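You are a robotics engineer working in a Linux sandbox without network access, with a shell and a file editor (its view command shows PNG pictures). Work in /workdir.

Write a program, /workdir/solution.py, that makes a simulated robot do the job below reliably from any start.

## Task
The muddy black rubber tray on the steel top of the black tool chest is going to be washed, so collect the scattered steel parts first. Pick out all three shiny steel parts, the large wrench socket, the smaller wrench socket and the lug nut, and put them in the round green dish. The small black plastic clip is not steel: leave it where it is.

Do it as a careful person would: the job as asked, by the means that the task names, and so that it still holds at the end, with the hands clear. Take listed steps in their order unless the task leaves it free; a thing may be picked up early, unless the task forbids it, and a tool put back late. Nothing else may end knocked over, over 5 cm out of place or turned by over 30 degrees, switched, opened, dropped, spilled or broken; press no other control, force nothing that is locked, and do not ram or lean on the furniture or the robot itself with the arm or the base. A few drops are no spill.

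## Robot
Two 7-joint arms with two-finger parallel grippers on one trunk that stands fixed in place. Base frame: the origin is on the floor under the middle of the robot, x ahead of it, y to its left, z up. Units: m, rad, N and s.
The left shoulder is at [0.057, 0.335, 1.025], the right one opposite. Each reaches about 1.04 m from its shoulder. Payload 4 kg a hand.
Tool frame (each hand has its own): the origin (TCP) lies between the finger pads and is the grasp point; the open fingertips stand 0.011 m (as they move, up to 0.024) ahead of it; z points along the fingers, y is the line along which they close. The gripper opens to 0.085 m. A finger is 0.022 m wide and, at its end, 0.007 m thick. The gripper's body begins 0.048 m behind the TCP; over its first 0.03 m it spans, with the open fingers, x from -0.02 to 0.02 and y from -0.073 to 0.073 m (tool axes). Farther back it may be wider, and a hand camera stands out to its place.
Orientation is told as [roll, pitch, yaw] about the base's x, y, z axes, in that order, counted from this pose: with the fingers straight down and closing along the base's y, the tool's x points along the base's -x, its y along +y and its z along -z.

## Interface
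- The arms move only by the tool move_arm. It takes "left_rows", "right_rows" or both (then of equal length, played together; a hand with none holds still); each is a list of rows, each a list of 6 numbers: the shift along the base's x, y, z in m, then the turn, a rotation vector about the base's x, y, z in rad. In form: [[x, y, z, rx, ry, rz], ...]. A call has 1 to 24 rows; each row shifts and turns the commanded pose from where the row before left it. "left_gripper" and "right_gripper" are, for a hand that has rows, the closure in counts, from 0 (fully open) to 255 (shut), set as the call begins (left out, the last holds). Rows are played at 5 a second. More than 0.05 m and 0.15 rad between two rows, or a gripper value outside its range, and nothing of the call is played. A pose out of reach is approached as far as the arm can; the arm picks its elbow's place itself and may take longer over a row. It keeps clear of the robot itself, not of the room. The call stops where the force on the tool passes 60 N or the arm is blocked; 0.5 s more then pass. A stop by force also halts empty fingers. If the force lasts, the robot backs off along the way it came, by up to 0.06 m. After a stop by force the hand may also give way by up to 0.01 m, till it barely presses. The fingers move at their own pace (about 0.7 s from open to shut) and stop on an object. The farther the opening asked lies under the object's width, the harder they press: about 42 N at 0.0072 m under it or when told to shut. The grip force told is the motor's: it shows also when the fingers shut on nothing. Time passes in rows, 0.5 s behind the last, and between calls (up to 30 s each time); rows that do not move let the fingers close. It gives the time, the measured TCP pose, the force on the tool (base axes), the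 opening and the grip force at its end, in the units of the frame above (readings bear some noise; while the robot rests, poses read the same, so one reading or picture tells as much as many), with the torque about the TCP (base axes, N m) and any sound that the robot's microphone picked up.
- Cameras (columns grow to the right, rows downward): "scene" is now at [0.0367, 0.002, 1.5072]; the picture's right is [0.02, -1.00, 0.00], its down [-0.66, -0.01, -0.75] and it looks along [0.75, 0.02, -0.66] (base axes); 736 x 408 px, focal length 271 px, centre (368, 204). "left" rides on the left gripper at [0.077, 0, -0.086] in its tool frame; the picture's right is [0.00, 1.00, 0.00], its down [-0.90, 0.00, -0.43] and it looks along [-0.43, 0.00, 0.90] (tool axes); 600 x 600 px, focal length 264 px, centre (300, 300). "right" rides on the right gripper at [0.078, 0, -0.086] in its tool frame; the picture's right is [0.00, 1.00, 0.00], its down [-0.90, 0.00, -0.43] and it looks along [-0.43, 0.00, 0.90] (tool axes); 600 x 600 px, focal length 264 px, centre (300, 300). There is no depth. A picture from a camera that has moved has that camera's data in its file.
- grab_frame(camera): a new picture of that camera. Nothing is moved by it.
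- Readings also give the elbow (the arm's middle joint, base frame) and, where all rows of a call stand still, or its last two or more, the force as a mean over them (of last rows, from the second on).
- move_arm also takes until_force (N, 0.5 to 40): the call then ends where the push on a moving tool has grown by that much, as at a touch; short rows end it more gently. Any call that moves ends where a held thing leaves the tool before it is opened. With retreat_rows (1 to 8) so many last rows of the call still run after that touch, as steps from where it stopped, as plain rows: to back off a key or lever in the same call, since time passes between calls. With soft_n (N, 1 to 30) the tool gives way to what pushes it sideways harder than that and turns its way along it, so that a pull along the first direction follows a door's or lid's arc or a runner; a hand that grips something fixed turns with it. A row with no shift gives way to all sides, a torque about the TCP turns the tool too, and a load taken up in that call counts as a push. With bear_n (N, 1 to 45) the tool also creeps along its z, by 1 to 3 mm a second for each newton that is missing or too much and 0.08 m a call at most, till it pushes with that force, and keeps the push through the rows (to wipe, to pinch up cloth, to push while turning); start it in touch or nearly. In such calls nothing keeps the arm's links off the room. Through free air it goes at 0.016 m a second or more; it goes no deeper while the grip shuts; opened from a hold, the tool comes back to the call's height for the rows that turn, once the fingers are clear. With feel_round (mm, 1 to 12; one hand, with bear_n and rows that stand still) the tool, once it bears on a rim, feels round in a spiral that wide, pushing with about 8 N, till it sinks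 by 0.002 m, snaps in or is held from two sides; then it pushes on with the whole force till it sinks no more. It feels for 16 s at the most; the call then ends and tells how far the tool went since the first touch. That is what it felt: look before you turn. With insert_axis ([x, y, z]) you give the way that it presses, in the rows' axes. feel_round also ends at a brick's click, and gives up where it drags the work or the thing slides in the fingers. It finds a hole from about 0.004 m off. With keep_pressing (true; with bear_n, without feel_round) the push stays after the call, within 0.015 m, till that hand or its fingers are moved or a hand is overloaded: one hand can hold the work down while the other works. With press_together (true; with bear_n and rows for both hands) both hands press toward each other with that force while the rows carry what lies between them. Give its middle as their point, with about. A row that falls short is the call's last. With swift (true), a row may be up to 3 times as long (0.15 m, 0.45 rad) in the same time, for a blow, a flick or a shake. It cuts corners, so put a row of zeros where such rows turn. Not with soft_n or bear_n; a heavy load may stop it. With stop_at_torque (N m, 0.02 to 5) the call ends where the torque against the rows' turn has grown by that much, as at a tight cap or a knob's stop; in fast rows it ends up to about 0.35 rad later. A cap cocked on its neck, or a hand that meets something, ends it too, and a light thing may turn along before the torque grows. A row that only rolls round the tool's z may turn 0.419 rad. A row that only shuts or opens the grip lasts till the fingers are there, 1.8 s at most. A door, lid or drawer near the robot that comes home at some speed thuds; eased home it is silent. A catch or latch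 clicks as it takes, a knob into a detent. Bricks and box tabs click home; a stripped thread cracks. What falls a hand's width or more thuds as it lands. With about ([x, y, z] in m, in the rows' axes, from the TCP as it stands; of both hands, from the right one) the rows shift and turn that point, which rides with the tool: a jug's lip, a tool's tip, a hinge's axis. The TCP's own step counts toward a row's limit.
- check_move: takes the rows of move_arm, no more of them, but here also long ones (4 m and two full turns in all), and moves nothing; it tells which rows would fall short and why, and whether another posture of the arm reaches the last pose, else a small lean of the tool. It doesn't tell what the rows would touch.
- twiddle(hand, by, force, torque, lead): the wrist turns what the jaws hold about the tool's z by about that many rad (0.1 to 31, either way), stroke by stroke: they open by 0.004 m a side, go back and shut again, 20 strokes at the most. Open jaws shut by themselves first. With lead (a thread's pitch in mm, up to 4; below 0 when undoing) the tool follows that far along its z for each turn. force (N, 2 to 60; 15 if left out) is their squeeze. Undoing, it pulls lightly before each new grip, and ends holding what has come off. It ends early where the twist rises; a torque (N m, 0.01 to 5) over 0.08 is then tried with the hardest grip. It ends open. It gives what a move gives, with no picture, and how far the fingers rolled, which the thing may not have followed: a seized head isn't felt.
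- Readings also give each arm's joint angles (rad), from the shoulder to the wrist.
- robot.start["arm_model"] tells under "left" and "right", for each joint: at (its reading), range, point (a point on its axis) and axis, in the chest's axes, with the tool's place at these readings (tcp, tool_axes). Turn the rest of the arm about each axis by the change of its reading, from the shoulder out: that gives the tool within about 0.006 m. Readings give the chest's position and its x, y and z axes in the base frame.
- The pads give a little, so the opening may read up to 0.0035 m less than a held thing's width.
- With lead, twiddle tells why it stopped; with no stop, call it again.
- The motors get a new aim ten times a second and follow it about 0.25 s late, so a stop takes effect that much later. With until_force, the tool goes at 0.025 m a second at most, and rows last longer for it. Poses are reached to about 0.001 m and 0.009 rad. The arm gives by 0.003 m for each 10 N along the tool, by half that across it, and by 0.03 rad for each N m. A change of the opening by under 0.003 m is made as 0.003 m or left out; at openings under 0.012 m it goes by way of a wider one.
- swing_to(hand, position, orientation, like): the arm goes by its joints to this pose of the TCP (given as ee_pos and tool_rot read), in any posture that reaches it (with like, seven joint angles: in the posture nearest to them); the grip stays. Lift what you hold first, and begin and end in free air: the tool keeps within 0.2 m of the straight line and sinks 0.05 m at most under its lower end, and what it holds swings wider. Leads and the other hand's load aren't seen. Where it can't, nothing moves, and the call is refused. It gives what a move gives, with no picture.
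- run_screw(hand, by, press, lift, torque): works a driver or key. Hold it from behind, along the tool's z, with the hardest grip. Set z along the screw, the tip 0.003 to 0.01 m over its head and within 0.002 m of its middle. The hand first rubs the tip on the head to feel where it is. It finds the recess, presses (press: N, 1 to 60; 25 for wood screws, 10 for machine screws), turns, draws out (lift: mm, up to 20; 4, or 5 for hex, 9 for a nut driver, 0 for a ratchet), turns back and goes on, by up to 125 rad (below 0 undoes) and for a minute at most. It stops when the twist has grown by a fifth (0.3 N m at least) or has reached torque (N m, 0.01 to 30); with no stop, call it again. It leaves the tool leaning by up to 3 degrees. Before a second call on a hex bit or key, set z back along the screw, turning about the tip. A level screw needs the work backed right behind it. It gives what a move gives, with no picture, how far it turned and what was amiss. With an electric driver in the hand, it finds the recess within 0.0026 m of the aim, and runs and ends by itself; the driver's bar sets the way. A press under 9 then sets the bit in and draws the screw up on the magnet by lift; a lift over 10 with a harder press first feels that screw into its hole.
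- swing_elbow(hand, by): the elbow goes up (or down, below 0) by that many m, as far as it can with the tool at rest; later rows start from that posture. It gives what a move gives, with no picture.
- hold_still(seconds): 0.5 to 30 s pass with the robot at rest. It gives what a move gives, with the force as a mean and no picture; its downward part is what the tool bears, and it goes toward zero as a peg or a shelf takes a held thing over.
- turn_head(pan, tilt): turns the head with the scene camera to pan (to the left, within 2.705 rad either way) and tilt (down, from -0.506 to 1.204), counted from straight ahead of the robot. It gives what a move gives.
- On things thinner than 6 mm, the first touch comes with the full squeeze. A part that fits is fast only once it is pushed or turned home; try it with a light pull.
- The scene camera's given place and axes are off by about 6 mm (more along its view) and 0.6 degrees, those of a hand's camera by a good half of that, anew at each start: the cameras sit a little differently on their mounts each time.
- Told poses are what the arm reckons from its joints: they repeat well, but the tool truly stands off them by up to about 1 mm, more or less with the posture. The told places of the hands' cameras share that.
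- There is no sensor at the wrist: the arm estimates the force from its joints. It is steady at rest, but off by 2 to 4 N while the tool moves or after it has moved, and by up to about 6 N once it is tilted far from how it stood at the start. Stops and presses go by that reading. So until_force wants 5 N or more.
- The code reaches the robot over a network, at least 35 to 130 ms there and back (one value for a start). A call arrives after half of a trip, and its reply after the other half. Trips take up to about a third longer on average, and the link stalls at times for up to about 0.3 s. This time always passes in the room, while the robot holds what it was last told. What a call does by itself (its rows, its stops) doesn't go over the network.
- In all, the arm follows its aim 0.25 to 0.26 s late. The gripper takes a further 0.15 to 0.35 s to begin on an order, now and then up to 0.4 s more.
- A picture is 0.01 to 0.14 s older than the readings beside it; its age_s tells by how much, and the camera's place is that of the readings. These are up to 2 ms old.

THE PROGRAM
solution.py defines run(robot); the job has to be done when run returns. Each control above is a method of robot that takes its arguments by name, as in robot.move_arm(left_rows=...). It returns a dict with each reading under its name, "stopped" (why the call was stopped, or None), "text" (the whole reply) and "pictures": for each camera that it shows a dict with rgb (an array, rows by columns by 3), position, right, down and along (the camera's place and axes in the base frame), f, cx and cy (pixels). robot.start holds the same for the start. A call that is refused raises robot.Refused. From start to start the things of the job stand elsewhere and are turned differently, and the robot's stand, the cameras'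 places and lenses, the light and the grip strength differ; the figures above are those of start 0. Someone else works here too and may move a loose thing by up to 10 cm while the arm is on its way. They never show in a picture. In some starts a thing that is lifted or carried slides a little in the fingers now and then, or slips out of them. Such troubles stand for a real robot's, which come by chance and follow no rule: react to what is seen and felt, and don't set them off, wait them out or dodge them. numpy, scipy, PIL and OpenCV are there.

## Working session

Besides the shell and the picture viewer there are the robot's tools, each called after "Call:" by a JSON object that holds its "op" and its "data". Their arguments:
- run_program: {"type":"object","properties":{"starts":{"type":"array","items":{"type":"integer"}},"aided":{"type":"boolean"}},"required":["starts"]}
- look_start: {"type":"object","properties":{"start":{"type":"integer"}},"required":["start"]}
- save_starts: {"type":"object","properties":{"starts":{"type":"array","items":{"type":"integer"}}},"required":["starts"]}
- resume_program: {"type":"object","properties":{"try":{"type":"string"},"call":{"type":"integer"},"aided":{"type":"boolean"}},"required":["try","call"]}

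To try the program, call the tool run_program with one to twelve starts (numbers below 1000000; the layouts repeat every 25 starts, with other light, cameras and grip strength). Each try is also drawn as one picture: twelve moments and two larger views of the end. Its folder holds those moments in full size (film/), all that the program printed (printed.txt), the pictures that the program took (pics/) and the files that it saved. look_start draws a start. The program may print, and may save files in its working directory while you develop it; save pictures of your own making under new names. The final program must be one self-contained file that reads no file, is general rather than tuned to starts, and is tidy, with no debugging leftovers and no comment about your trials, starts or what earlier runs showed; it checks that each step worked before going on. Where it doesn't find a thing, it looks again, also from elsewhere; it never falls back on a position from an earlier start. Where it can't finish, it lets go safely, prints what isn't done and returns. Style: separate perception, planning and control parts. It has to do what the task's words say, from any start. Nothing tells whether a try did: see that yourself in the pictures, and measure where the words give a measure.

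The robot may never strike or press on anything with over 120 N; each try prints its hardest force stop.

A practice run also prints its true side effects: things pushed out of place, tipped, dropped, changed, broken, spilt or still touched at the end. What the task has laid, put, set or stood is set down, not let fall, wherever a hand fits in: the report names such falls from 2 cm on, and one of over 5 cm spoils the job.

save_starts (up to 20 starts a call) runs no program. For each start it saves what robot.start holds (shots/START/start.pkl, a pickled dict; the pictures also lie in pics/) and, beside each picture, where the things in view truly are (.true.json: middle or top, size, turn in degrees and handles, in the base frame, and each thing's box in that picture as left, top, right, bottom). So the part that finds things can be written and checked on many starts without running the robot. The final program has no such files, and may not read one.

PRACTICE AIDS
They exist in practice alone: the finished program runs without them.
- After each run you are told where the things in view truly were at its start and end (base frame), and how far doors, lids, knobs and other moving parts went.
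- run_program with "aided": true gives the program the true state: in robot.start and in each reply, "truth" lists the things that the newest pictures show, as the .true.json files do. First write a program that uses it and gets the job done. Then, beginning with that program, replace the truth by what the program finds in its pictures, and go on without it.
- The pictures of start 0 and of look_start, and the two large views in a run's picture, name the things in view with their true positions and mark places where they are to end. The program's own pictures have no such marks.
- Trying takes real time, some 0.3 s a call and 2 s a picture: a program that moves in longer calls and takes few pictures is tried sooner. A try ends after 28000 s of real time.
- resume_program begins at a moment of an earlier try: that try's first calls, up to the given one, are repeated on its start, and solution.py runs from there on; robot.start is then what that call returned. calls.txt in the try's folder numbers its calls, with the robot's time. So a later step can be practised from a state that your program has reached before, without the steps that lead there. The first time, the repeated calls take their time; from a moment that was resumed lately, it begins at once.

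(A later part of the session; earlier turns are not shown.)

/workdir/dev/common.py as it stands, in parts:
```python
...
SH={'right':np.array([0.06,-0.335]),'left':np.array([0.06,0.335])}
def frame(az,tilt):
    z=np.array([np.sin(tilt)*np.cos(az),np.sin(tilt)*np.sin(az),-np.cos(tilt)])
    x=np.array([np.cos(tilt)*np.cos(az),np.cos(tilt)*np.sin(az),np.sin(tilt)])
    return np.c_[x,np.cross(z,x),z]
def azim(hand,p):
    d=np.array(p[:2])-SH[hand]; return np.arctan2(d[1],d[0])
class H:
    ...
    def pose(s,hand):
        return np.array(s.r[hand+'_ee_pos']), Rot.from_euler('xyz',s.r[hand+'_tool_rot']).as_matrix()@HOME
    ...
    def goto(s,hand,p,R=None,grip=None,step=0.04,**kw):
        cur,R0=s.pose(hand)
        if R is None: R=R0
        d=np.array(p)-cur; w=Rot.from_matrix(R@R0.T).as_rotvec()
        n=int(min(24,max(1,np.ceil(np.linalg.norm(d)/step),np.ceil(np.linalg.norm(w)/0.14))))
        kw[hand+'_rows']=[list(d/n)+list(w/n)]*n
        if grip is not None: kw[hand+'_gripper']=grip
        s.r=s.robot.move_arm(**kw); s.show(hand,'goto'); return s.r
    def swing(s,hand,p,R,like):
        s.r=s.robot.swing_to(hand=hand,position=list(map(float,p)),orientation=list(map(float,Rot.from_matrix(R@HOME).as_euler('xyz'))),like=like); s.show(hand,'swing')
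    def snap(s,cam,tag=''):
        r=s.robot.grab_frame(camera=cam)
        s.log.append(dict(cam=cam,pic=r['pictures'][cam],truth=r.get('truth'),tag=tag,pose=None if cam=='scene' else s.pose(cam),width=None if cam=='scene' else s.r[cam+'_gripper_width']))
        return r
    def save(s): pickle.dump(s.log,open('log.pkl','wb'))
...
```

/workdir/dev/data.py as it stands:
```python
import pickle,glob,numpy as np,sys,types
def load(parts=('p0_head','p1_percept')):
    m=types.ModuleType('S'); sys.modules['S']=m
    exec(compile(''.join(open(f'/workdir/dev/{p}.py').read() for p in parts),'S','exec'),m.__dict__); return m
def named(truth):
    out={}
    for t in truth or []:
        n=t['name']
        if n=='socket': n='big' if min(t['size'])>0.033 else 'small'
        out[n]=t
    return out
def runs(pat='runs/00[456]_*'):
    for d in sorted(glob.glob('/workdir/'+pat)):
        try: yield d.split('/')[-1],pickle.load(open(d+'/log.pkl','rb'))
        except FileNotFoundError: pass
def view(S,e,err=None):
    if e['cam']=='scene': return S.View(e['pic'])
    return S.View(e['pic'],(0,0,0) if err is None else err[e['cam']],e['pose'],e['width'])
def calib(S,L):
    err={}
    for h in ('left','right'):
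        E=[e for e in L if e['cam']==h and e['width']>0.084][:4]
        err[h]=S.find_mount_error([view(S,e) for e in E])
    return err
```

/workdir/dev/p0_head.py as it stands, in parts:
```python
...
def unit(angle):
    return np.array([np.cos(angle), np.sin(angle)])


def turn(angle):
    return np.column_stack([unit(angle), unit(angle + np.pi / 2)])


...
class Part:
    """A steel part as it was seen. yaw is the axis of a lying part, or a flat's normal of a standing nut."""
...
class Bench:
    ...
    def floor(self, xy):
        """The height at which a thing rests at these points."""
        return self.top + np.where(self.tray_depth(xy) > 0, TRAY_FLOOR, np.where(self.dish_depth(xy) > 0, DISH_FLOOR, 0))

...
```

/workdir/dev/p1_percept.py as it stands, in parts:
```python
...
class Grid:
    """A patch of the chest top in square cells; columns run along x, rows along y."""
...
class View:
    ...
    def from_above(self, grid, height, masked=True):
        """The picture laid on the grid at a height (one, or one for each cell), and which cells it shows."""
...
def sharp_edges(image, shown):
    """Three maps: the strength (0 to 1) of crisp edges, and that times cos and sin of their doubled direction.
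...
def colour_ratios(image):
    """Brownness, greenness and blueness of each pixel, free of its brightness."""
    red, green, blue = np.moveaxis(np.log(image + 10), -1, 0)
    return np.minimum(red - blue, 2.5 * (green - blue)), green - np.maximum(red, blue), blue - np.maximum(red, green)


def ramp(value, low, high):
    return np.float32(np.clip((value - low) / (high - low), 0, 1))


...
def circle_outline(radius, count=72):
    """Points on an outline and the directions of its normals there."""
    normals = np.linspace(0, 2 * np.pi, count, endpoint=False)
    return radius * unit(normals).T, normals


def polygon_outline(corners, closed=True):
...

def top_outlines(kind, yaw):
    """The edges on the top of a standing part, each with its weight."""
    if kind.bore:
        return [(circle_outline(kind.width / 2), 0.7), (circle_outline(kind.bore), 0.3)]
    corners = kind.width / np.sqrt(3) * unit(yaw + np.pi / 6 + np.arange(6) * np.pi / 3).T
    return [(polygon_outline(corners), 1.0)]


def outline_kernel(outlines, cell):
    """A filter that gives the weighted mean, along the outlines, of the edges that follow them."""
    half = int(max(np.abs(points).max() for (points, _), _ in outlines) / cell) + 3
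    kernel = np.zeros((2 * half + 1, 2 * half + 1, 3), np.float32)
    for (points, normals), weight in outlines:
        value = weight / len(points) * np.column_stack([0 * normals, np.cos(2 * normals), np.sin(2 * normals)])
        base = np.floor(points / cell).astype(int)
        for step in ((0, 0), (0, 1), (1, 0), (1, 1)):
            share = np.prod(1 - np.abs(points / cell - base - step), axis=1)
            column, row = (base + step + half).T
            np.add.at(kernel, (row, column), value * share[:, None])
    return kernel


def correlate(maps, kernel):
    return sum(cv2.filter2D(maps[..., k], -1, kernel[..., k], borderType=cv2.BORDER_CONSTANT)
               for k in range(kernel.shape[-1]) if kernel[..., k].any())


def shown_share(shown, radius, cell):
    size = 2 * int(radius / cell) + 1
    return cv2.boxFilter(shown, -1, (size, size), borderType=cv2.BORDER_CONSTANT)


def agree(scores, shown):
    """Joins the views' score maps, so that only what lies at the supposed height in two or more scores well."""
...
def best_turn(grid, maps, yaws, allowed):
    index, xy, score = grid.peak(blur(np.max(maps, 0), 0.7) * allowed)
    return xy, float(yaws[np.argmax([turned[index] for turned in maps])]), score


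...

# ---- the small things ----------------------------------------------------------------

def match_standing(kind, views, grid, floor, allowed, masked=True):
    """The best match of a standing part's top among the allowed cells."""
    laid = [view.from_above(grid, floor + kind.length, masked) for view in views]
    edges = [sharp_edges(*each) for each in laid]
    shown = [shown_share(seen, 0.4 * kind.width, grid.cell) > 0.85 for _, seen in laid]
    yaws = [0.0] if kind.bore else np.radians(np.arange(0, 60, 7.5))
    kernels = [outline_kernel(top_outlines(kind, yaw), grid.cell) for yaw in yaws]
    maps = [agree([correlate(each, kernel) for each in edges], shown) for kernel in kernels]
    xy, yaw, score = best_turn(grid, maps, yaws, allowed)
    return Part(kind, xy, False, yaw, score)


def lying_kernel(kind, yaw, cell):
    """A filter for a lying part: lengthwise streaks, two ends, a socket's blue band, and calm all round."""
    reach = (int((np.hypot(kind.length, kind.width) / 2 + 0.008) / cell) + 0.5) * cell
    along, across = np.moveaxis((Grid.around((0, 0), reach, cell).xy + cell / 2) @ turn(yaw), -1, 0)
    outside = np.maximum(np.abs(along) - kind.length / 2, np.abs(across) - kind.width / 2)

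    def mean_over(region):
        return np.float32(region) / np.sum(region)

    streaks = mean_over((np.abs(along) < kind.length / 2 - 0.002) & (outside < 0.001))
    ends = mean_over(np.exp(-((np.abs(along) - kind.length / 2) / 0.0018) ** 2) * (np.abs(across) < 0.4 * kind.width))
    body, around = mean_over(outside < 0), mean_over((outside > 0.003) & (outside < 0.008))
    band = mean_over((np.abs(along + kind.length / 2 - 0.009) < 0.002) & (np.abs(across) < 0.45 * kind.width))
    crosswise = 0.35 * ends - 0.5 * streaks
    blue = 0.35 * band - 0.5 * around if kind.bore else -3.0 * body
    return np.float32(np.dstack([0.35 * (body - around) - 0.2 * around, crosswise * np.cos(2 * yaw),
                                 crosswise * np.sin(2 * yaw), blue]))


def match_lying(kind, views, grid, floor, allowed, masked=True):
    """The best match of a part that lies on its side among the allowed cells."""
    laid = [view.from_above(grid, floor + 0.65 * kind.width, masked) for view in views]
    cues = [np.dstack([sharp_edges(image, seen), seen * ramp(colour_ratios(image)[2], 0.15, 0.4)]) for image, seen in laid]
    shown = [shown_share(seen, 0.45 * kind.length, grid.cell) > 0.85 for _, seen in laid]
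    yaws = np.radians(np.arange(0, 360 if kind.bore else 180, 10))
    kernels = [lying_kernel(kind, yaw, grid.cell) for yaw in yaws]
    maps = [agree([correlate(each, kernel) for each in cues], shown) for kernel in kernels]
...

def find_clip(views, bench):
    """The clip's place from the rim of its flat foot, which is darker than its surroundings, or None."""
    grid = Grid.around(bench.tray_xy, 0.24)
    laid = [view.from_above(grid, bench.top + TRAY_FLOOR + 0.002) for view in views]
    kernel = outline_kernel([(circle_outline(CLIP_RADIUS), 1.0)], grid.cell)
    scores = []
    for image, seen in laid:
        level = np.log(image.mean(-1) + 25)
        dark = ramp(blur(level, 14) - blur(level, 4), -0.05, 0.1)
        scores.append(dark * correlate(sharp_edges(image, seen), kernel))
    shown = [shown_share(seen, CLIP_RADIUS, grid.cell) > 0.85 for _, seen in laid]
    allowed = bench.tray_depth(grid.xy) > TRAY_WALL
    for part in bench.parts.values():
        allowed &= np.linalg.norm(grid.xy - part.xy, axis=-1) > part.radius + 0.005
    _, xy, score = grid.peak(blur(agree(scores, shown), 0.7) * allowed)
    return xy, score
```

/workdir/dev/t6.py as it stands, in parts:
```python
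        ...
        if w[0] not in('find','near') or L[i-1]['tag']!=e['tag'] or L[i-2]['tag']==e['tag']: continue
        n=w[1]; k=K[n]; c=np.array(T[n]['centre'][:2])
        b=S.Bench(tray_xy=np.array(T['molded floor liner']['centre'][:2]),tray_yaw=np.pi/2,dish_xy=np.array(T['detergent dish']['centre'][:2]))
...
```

View /workdir/a.png

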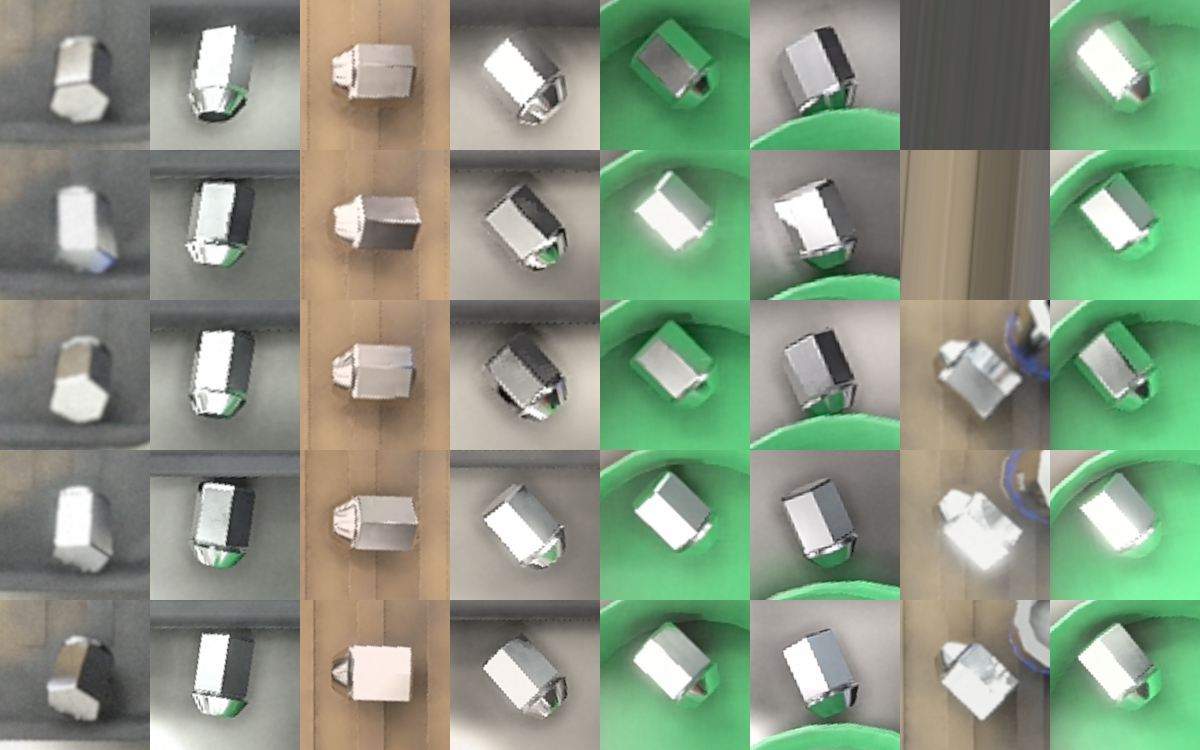

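```bash
cd /workdir; python - <<'E'
p='dev/p1_percept.py'; s=open(p).read()
a=s.index("# ---- the small things"); b=s.index("def find_clip")
new='''# ---- the small things ----------------------------------------------------------------

def standing_pattern(kind, yaw, cell):
    """The filter for a standing part's top, under its height above the floor."""
    if kind.bore:
        outlines = [(circle_outline(kind.width / 2), 0.7), (circle_outline(kind.bore), 0.3)]
    else:
        outlines = [(polygon_outline(kind.width / np.sqrt(3) * unit(yaw + np.pi / 6 + np.arange(6) * np.pi / 3).T), 1.0)]
    return {kind.length: outline_kernel(outlines, cell)}


def lying_nut_pattern(kind, yaw, cell):
    """The filters for a nut on its side: the flat on top, and lower down the outline with the conical seat."""
    end, corner = kind.length / 2, kind.width / np.sqrt(3)
    seat = 0.3 * kind.length - end
    flat = np.array([(seat, -corner / 2), (end, -corner / 2), (end, corner / 2), (seat, corner / 2)])
    side = np.array([(-end, 0), (-end, 0.6 * corner), (seat, corner), (end, corner), (end, corner / 2)])
    halves = [(polygon_outline(side * (1, sign) @ turn(yaw).T, closed=False), 0.275) for sign in (-1, 1)]
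    return {kind.width: outline_kernel([(polygon_outline(flat @ turn(yaw).T), 0.45)], cell),
            0.55 * kind.width: outline_kernel(halves, cell)}


def lying_socket_pattern(kind, yaw, cell):
    """The filter for a socket on its side: lengthwise streaks, two ends, the blue band, and calm all round."""
    reach = (int((np.hypot(kind.length, kind.width) / 2 + 0.008) / cell) + 0.5) * cell
    along, across = np.moveaxis((Grid.around((0, 0), reach, cell).xy + cell / 2) @ turn(yaw), -1, 0)
    outside = np.maximum(np.abs(along) - kind.length / 2, np.abs(across) - kind.width / 2)

    def mean_over(region):
        return np.float32(region) / np.sum(region)

    streaks = mean_over((np.abs(along) < kind.length / 2 - 0.002) & (outside < 0.001))
    ends = mean_over(np.exp(-((np.abs(along) - kind.length / 2) / 0.0018) ** 2) * (np.abs(across) < 0.4 * kind.width))
    body, around = mean_over(outside < 0), mean_over((outside > 0.003) & (outside < 0.008))
    band = mean_over((np.abs(along + kind.length / 2 - 0.009) < 0.002) & (np.abs(across) < 0.45 * kind.width))
    crosswise = 0.35 * ends - 0.5 * streaks
    kernel = np.dstack([0.35 * body - 0.55 * around, crosswise * np.cos(2 * yaw), crosswise * np.sin(2 * yaw),
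                        0.35 * band - 0.5 * around])
    return {0.65 * kind.width: np.float32(kernel)}


def match_part(kind, lying, views, grid, floor, allowed, masked=True):
    """The best match, among the allowed cells, of a part that stands or that lies on its side."""
    if lying:
        pattern, yaws = lying_socket_pattern if kind.bore else lying_nut_pattern, np.arange(0, 360, 10)
    else:
        pattern, yaws = standing_pattern, [0] if kind.bore else np.arange(0, 60, 7.5)
    yaws = np.radians(yaws)
    patterns = [pattern(kind, yaw, grid.cell) for yaw in yaws]
    cues, shown = [], []
    for view in views:
        laid = {height: view.from_above(grid, floor + height, masked) for height in patterns[0]}
        cues.append({height: np.dstack([sharp_edges(image, seen), seen * ramp(colour_ratios(image)[2], 0.15, 0.4)])
                     for height, (image, seen) in laid.items()})
        shown.append(shown_share(laid[max(laid)][1], 0.4 * (kind.length if lying else kind.width), grid.cell) > 0.85)
    maps = [agree([sum(correlate(cue[height], kernel) for height, kernel in filters.items()) for cue in cues], shown)
            for filters in patterns]
    xy, yaw, score = best_turn(grid, maps, yaws, allowed)
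    return Part(kind, xy, lying, yaw, score)


'''
s=s[:a]+new+s[b:]
a=s.index("def top_outlines"); b=s.index("def outline_kernel")
s=s[:a]+s[b:]
open(p,'w').write(s)
import re
for f in ('dev/t1.py','dev/t6.py','dev/t2.py'):
    t=open(f).read()
    t=re.sub(r'match_standing\(k,','match_part(k,False,',t); t=re.sub(r'match_lying\(k,','match_part(k,True,',t)
    open(f,'w').write(t)
E
sed -i 's/n=w\[1\]; k=K\[n\];/n=w[1]\n        if len(sys.argv)>1 and sys.argv[1] not in n: continue\n        k=K[n];/' dev/t6.py; python dev/t6.py lug
```

```text
25 find lug tray tilt  52 yaw  122 | S 0.31 [ -1 -10] f 0.20 | L 0.26 [ 0 -1] 90 f 0.35 key 304 2.0s
25 near lug tray tilt  52 yaw  122 | S 0.38 [ -1 -11] f 0.19 | L 0.30 [-1 -1] 90 f 0.33 key 384 2.1s
27 find lug top  tilt  90 yaw  171 | S 0.29 [-6  0] f 0.21 | L 0.36 [-6  0] 90 f 0.37 key 272 2.2s
27 near lug top  tilt  90 yaw  171 | S 0.36 [-5  3] f 0.25 | L 0.40 [-6  0] 80 f 0.38 key 270 2.2s
28 find lug dish tilt   0 yaw   50 | S 0.75 [2 0] f 0.16 | L 0.20 [8 0] 110 f 0.27 key 211 2.2s
28 near lug dish tilt   0 yaw   50 | S 0.70 [2 0] f 0.16 | L 0.19 [9 2] 50 f 0.29 key 221 2.3s
29 find lug tray tilt  90 yaw   88 | S 0.27 [-2 -6] f 0.23 | L 0.32 [0 2] 0 f 0.32 key 443 2.2s
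29 near lug tray tilt  90 yaw   88 | S 0.24 [1 0] f 0.24 | L 0.37 [-1  1] 0 f 0.30 key 402 2.3s
30 find lug dish tilt   0 yaw   89 | S 0.72 [1 1] f 0.18 | L 0.19 [8 1] 100 f 0.26 key 359 2.2s
30 near lug dish tilt   0 yaw   89 | S 0.71 [0 1] f 0.17 | L 0.20 [5 0] 90 f 0.25 key 358 2.3s
31 find lug top  tilt  90 yaw   42 | S 0.25 [-10  -6] f 0.19 | L 0.37 [-2 -6] 130 f 0.25 key 160 2.2s
31 near lug top  tilt  90 yaw   42 | S 0.22 [ 0 -9] f 0.22 | L 0.33 [-8  0] 130 f 0.29 key 264 2.3s
32 find lug dish tilt  90 yaw   45 | S 0.24 [-7  8] f 0.18 | L 0.35 [-1 -1] 140 f 0.28 key 272 2.3s
32 near lug dish tilt  90 yaw   45 | S 0.25 [-6 10] f 0.17 | L 0.36 [-2 -1] 130 f 0.27 key 272 2.3s
34 find lug top  tilt  90 yaw   24 | S 0.26 [-10   0] f 0.25 | L 0.36 [-6 -3] 110 f 0.29 key 290 2.3s
34 near lug top  tilt  90 yaw   24 | S 0.28 [-7  2] f 0.24 | L 0.36 [-5 -3] 120 f 0.38 key 292 2.3s
35 find lug tray tilt  90 yaw   46 | S 0.00 [-160 -160] f 0.06 | L 0.00 [-160 -160] 0 f 0.09 key 282 2.3s
35 near lug tray tilt  90 yaw   46 | S 0.32 [-2 -5] f 0.17 | L 0.28 [0 1] 140 f 0.33 key 316 2.3s
36 find lug dish tilt  90 yaw   40 | S 0.29 [-8  3] f 0.17 | L 0.36 [-5 -2] 130 f 0.25 key 370 2.3s
36 near lug dish tilt  90 yaw   40 | S 0.25 [-10   6] f 0.17 | L 0.36 [-5 -2] 130 f 0.25 key 371 2.2s
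```

```bash
cd /workdir; cat > dev/scatter2.py <<'E'
def run(robot):
    h=H(robot); rad=np.radians
    rng=np.random.default_rng(int(robot.start['pictures']['right']['rgb'][::7,::7].sum()))
    for c in ('left','right'): h.log.append(dict(cam=c,pic=robot.start['pictures'][c],truth=robot.start['truth'],tag='start',pose=h.pose(c),width=0.0853))
    PARK={'right':([0.42,-0.55,1.25],frame(-0.5,rad(35))),'left':([0.42,0.55,1.25],frame(0.5,rad(35)))}
    for hand in PARK: h.swing(hand,*PARK[hand],[-0.5,0.2,0,1.2,0,1.2,0])
    h.r=robot.turn_head(pan=0.0,tilt=0.65)
    print(robot.check_move(right_rows=[[0.1,0.2,-0.1,0,0,0.3],[0,0,-0.02,0,0,0]]))
    print(robot.check_move(right_rows=[[0.6,0.2,-0.1,0,0,0.3],[0,0,-0.02,0,0,0]]))
    print(robot.check_move(right_rows=[[0.15,0.3,-0.1,0,0,2.3],[0,0,-0.02,0,0,0]]))
    known={}
    def look(cam,tag):
        if cam!='scene': h.r=robot.hold_still(seconds=0.5)
        for t in h.snap(cam,tag)['truth']:
            n=t['name']
            if n=='socket': n='big' if min(t['size'])>0.033 else 'small'
            known[n]=t
    look('scene','scene')
    P=lambda n:np.array(known[n]['centre'])
    def reach(hand,p,tilt,z=1.11):
        R=frame(azim(hand,p),tilt); w=np.array([p[0],p[1],z])-0.3095*R[:,2]
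        return np.linalg.norm(w-[*SH[hand],1.025])<0.722
    def tilt_for(hand,*ps,z=1.11):
        for t in (35,40,45,50,55):
            if all(reach(hand,p,rad(t),z) for p in ps): break
        return rad(t)
    def over(hand,p,z,tilt,back=0,side=0,**kw):
        az=azim(hand,p); u=np.array([np.cos(az),np.sin(az)]); v=np.array([-u[1],u[0]])
        q=p[:2]-back*u+side*v
        if tilt is None: tilt=tilt_for(hand,q,z=z)
        return h.goto(hand,list(q)+[z],frame(az,tilt),**kw)
    mid=P('lug nut')-[0.05,0,0]; dish=P('detergent dish')
    for back,side in ((0.17,-0.06),(0.12,0.08),(0.04,0.0)): over('right',mid,1.17,None,back,side); look('right','survey')
    n='lug nut'
    for k in range(5):
        s=[mid+[rng.uniform(-.07,.07),rng.uniform(-.16,-.1),0], mid+[rng.uniform(-.08,.08),rng.uniform(-.08,0),0],
           np.array([np.clip(dish[0]+rng.choice([-1,1])*0.13,mid[0]-0.05,0.78),mid[1]-0.28,0]),dish, np.array([mid[0]+rng.uniform(-.1,.08),mid[1]-0.27,0])][rng.integers(5)]
        t=tilt_for('right',P(n))
        for _ in range(3):
            p=P(n); over('right',p,1.105,t,0.02,grip=90); look('right','hover '+n)
            if np.linalg.norm(P(n)-p)<0.004: break
        if p[2]<1: break
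        lying=known[n]['tilt']>30
        zf=p[2]-(0.0095 if lying else 0.016)
        over('right',p,1.10,t,0.012*np.sin(t)); over('right',p,zf+0.020+0.012*np.cos(t),t,0.012*np.sin(t),step=0.02,until_force=10)
        h.goto('right',h.pose('right')[0],grip=255); h.goto('right',h.pose('right')[0]+[0,0,0.05])
        az=azim('right',s); t2=tilt_for('right',s)
        over('right',s,1.10,t2)
        if not lying:
            R=Rot.from_rotvec(np.array([np.cos(az),np.sin(az),0])*0.85*rng.choice([-1,1])).as_matrix()@frame(az,t2)
            h.goto('right',[s[0],s[1],1.095],R); h.goto('right',[s[0],s[1],1.078])
        else: h.goto('right',[s[0],s[1],1.085],frame(az+rng.uniform(-.5,.5),t2))
        h.goto('right',h.pose('right')[0],grip=90); h.goto('right',h.pose('right')[0]+[0,0,0.04]); over('right',s,1.15,None,0.08,-0.04,grip=0); look('right','find '+n)
        over('right',s,1.15,None,0.08,0.04); look('right','find '+n)
        p=P(n)
        if p[2]<1: break
        for back,side,z in ((0.06,-0.03,1.11),(0.04,0.03,1.11)): over('right',p,z,None,back,side); look('right','near '+n)
    h.goto('right',*PARK['right']); look('scene','end')
    h.save()
E
cat dev/common.py dev/scatter2.py > solution.py
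```

```text
(no output)
```

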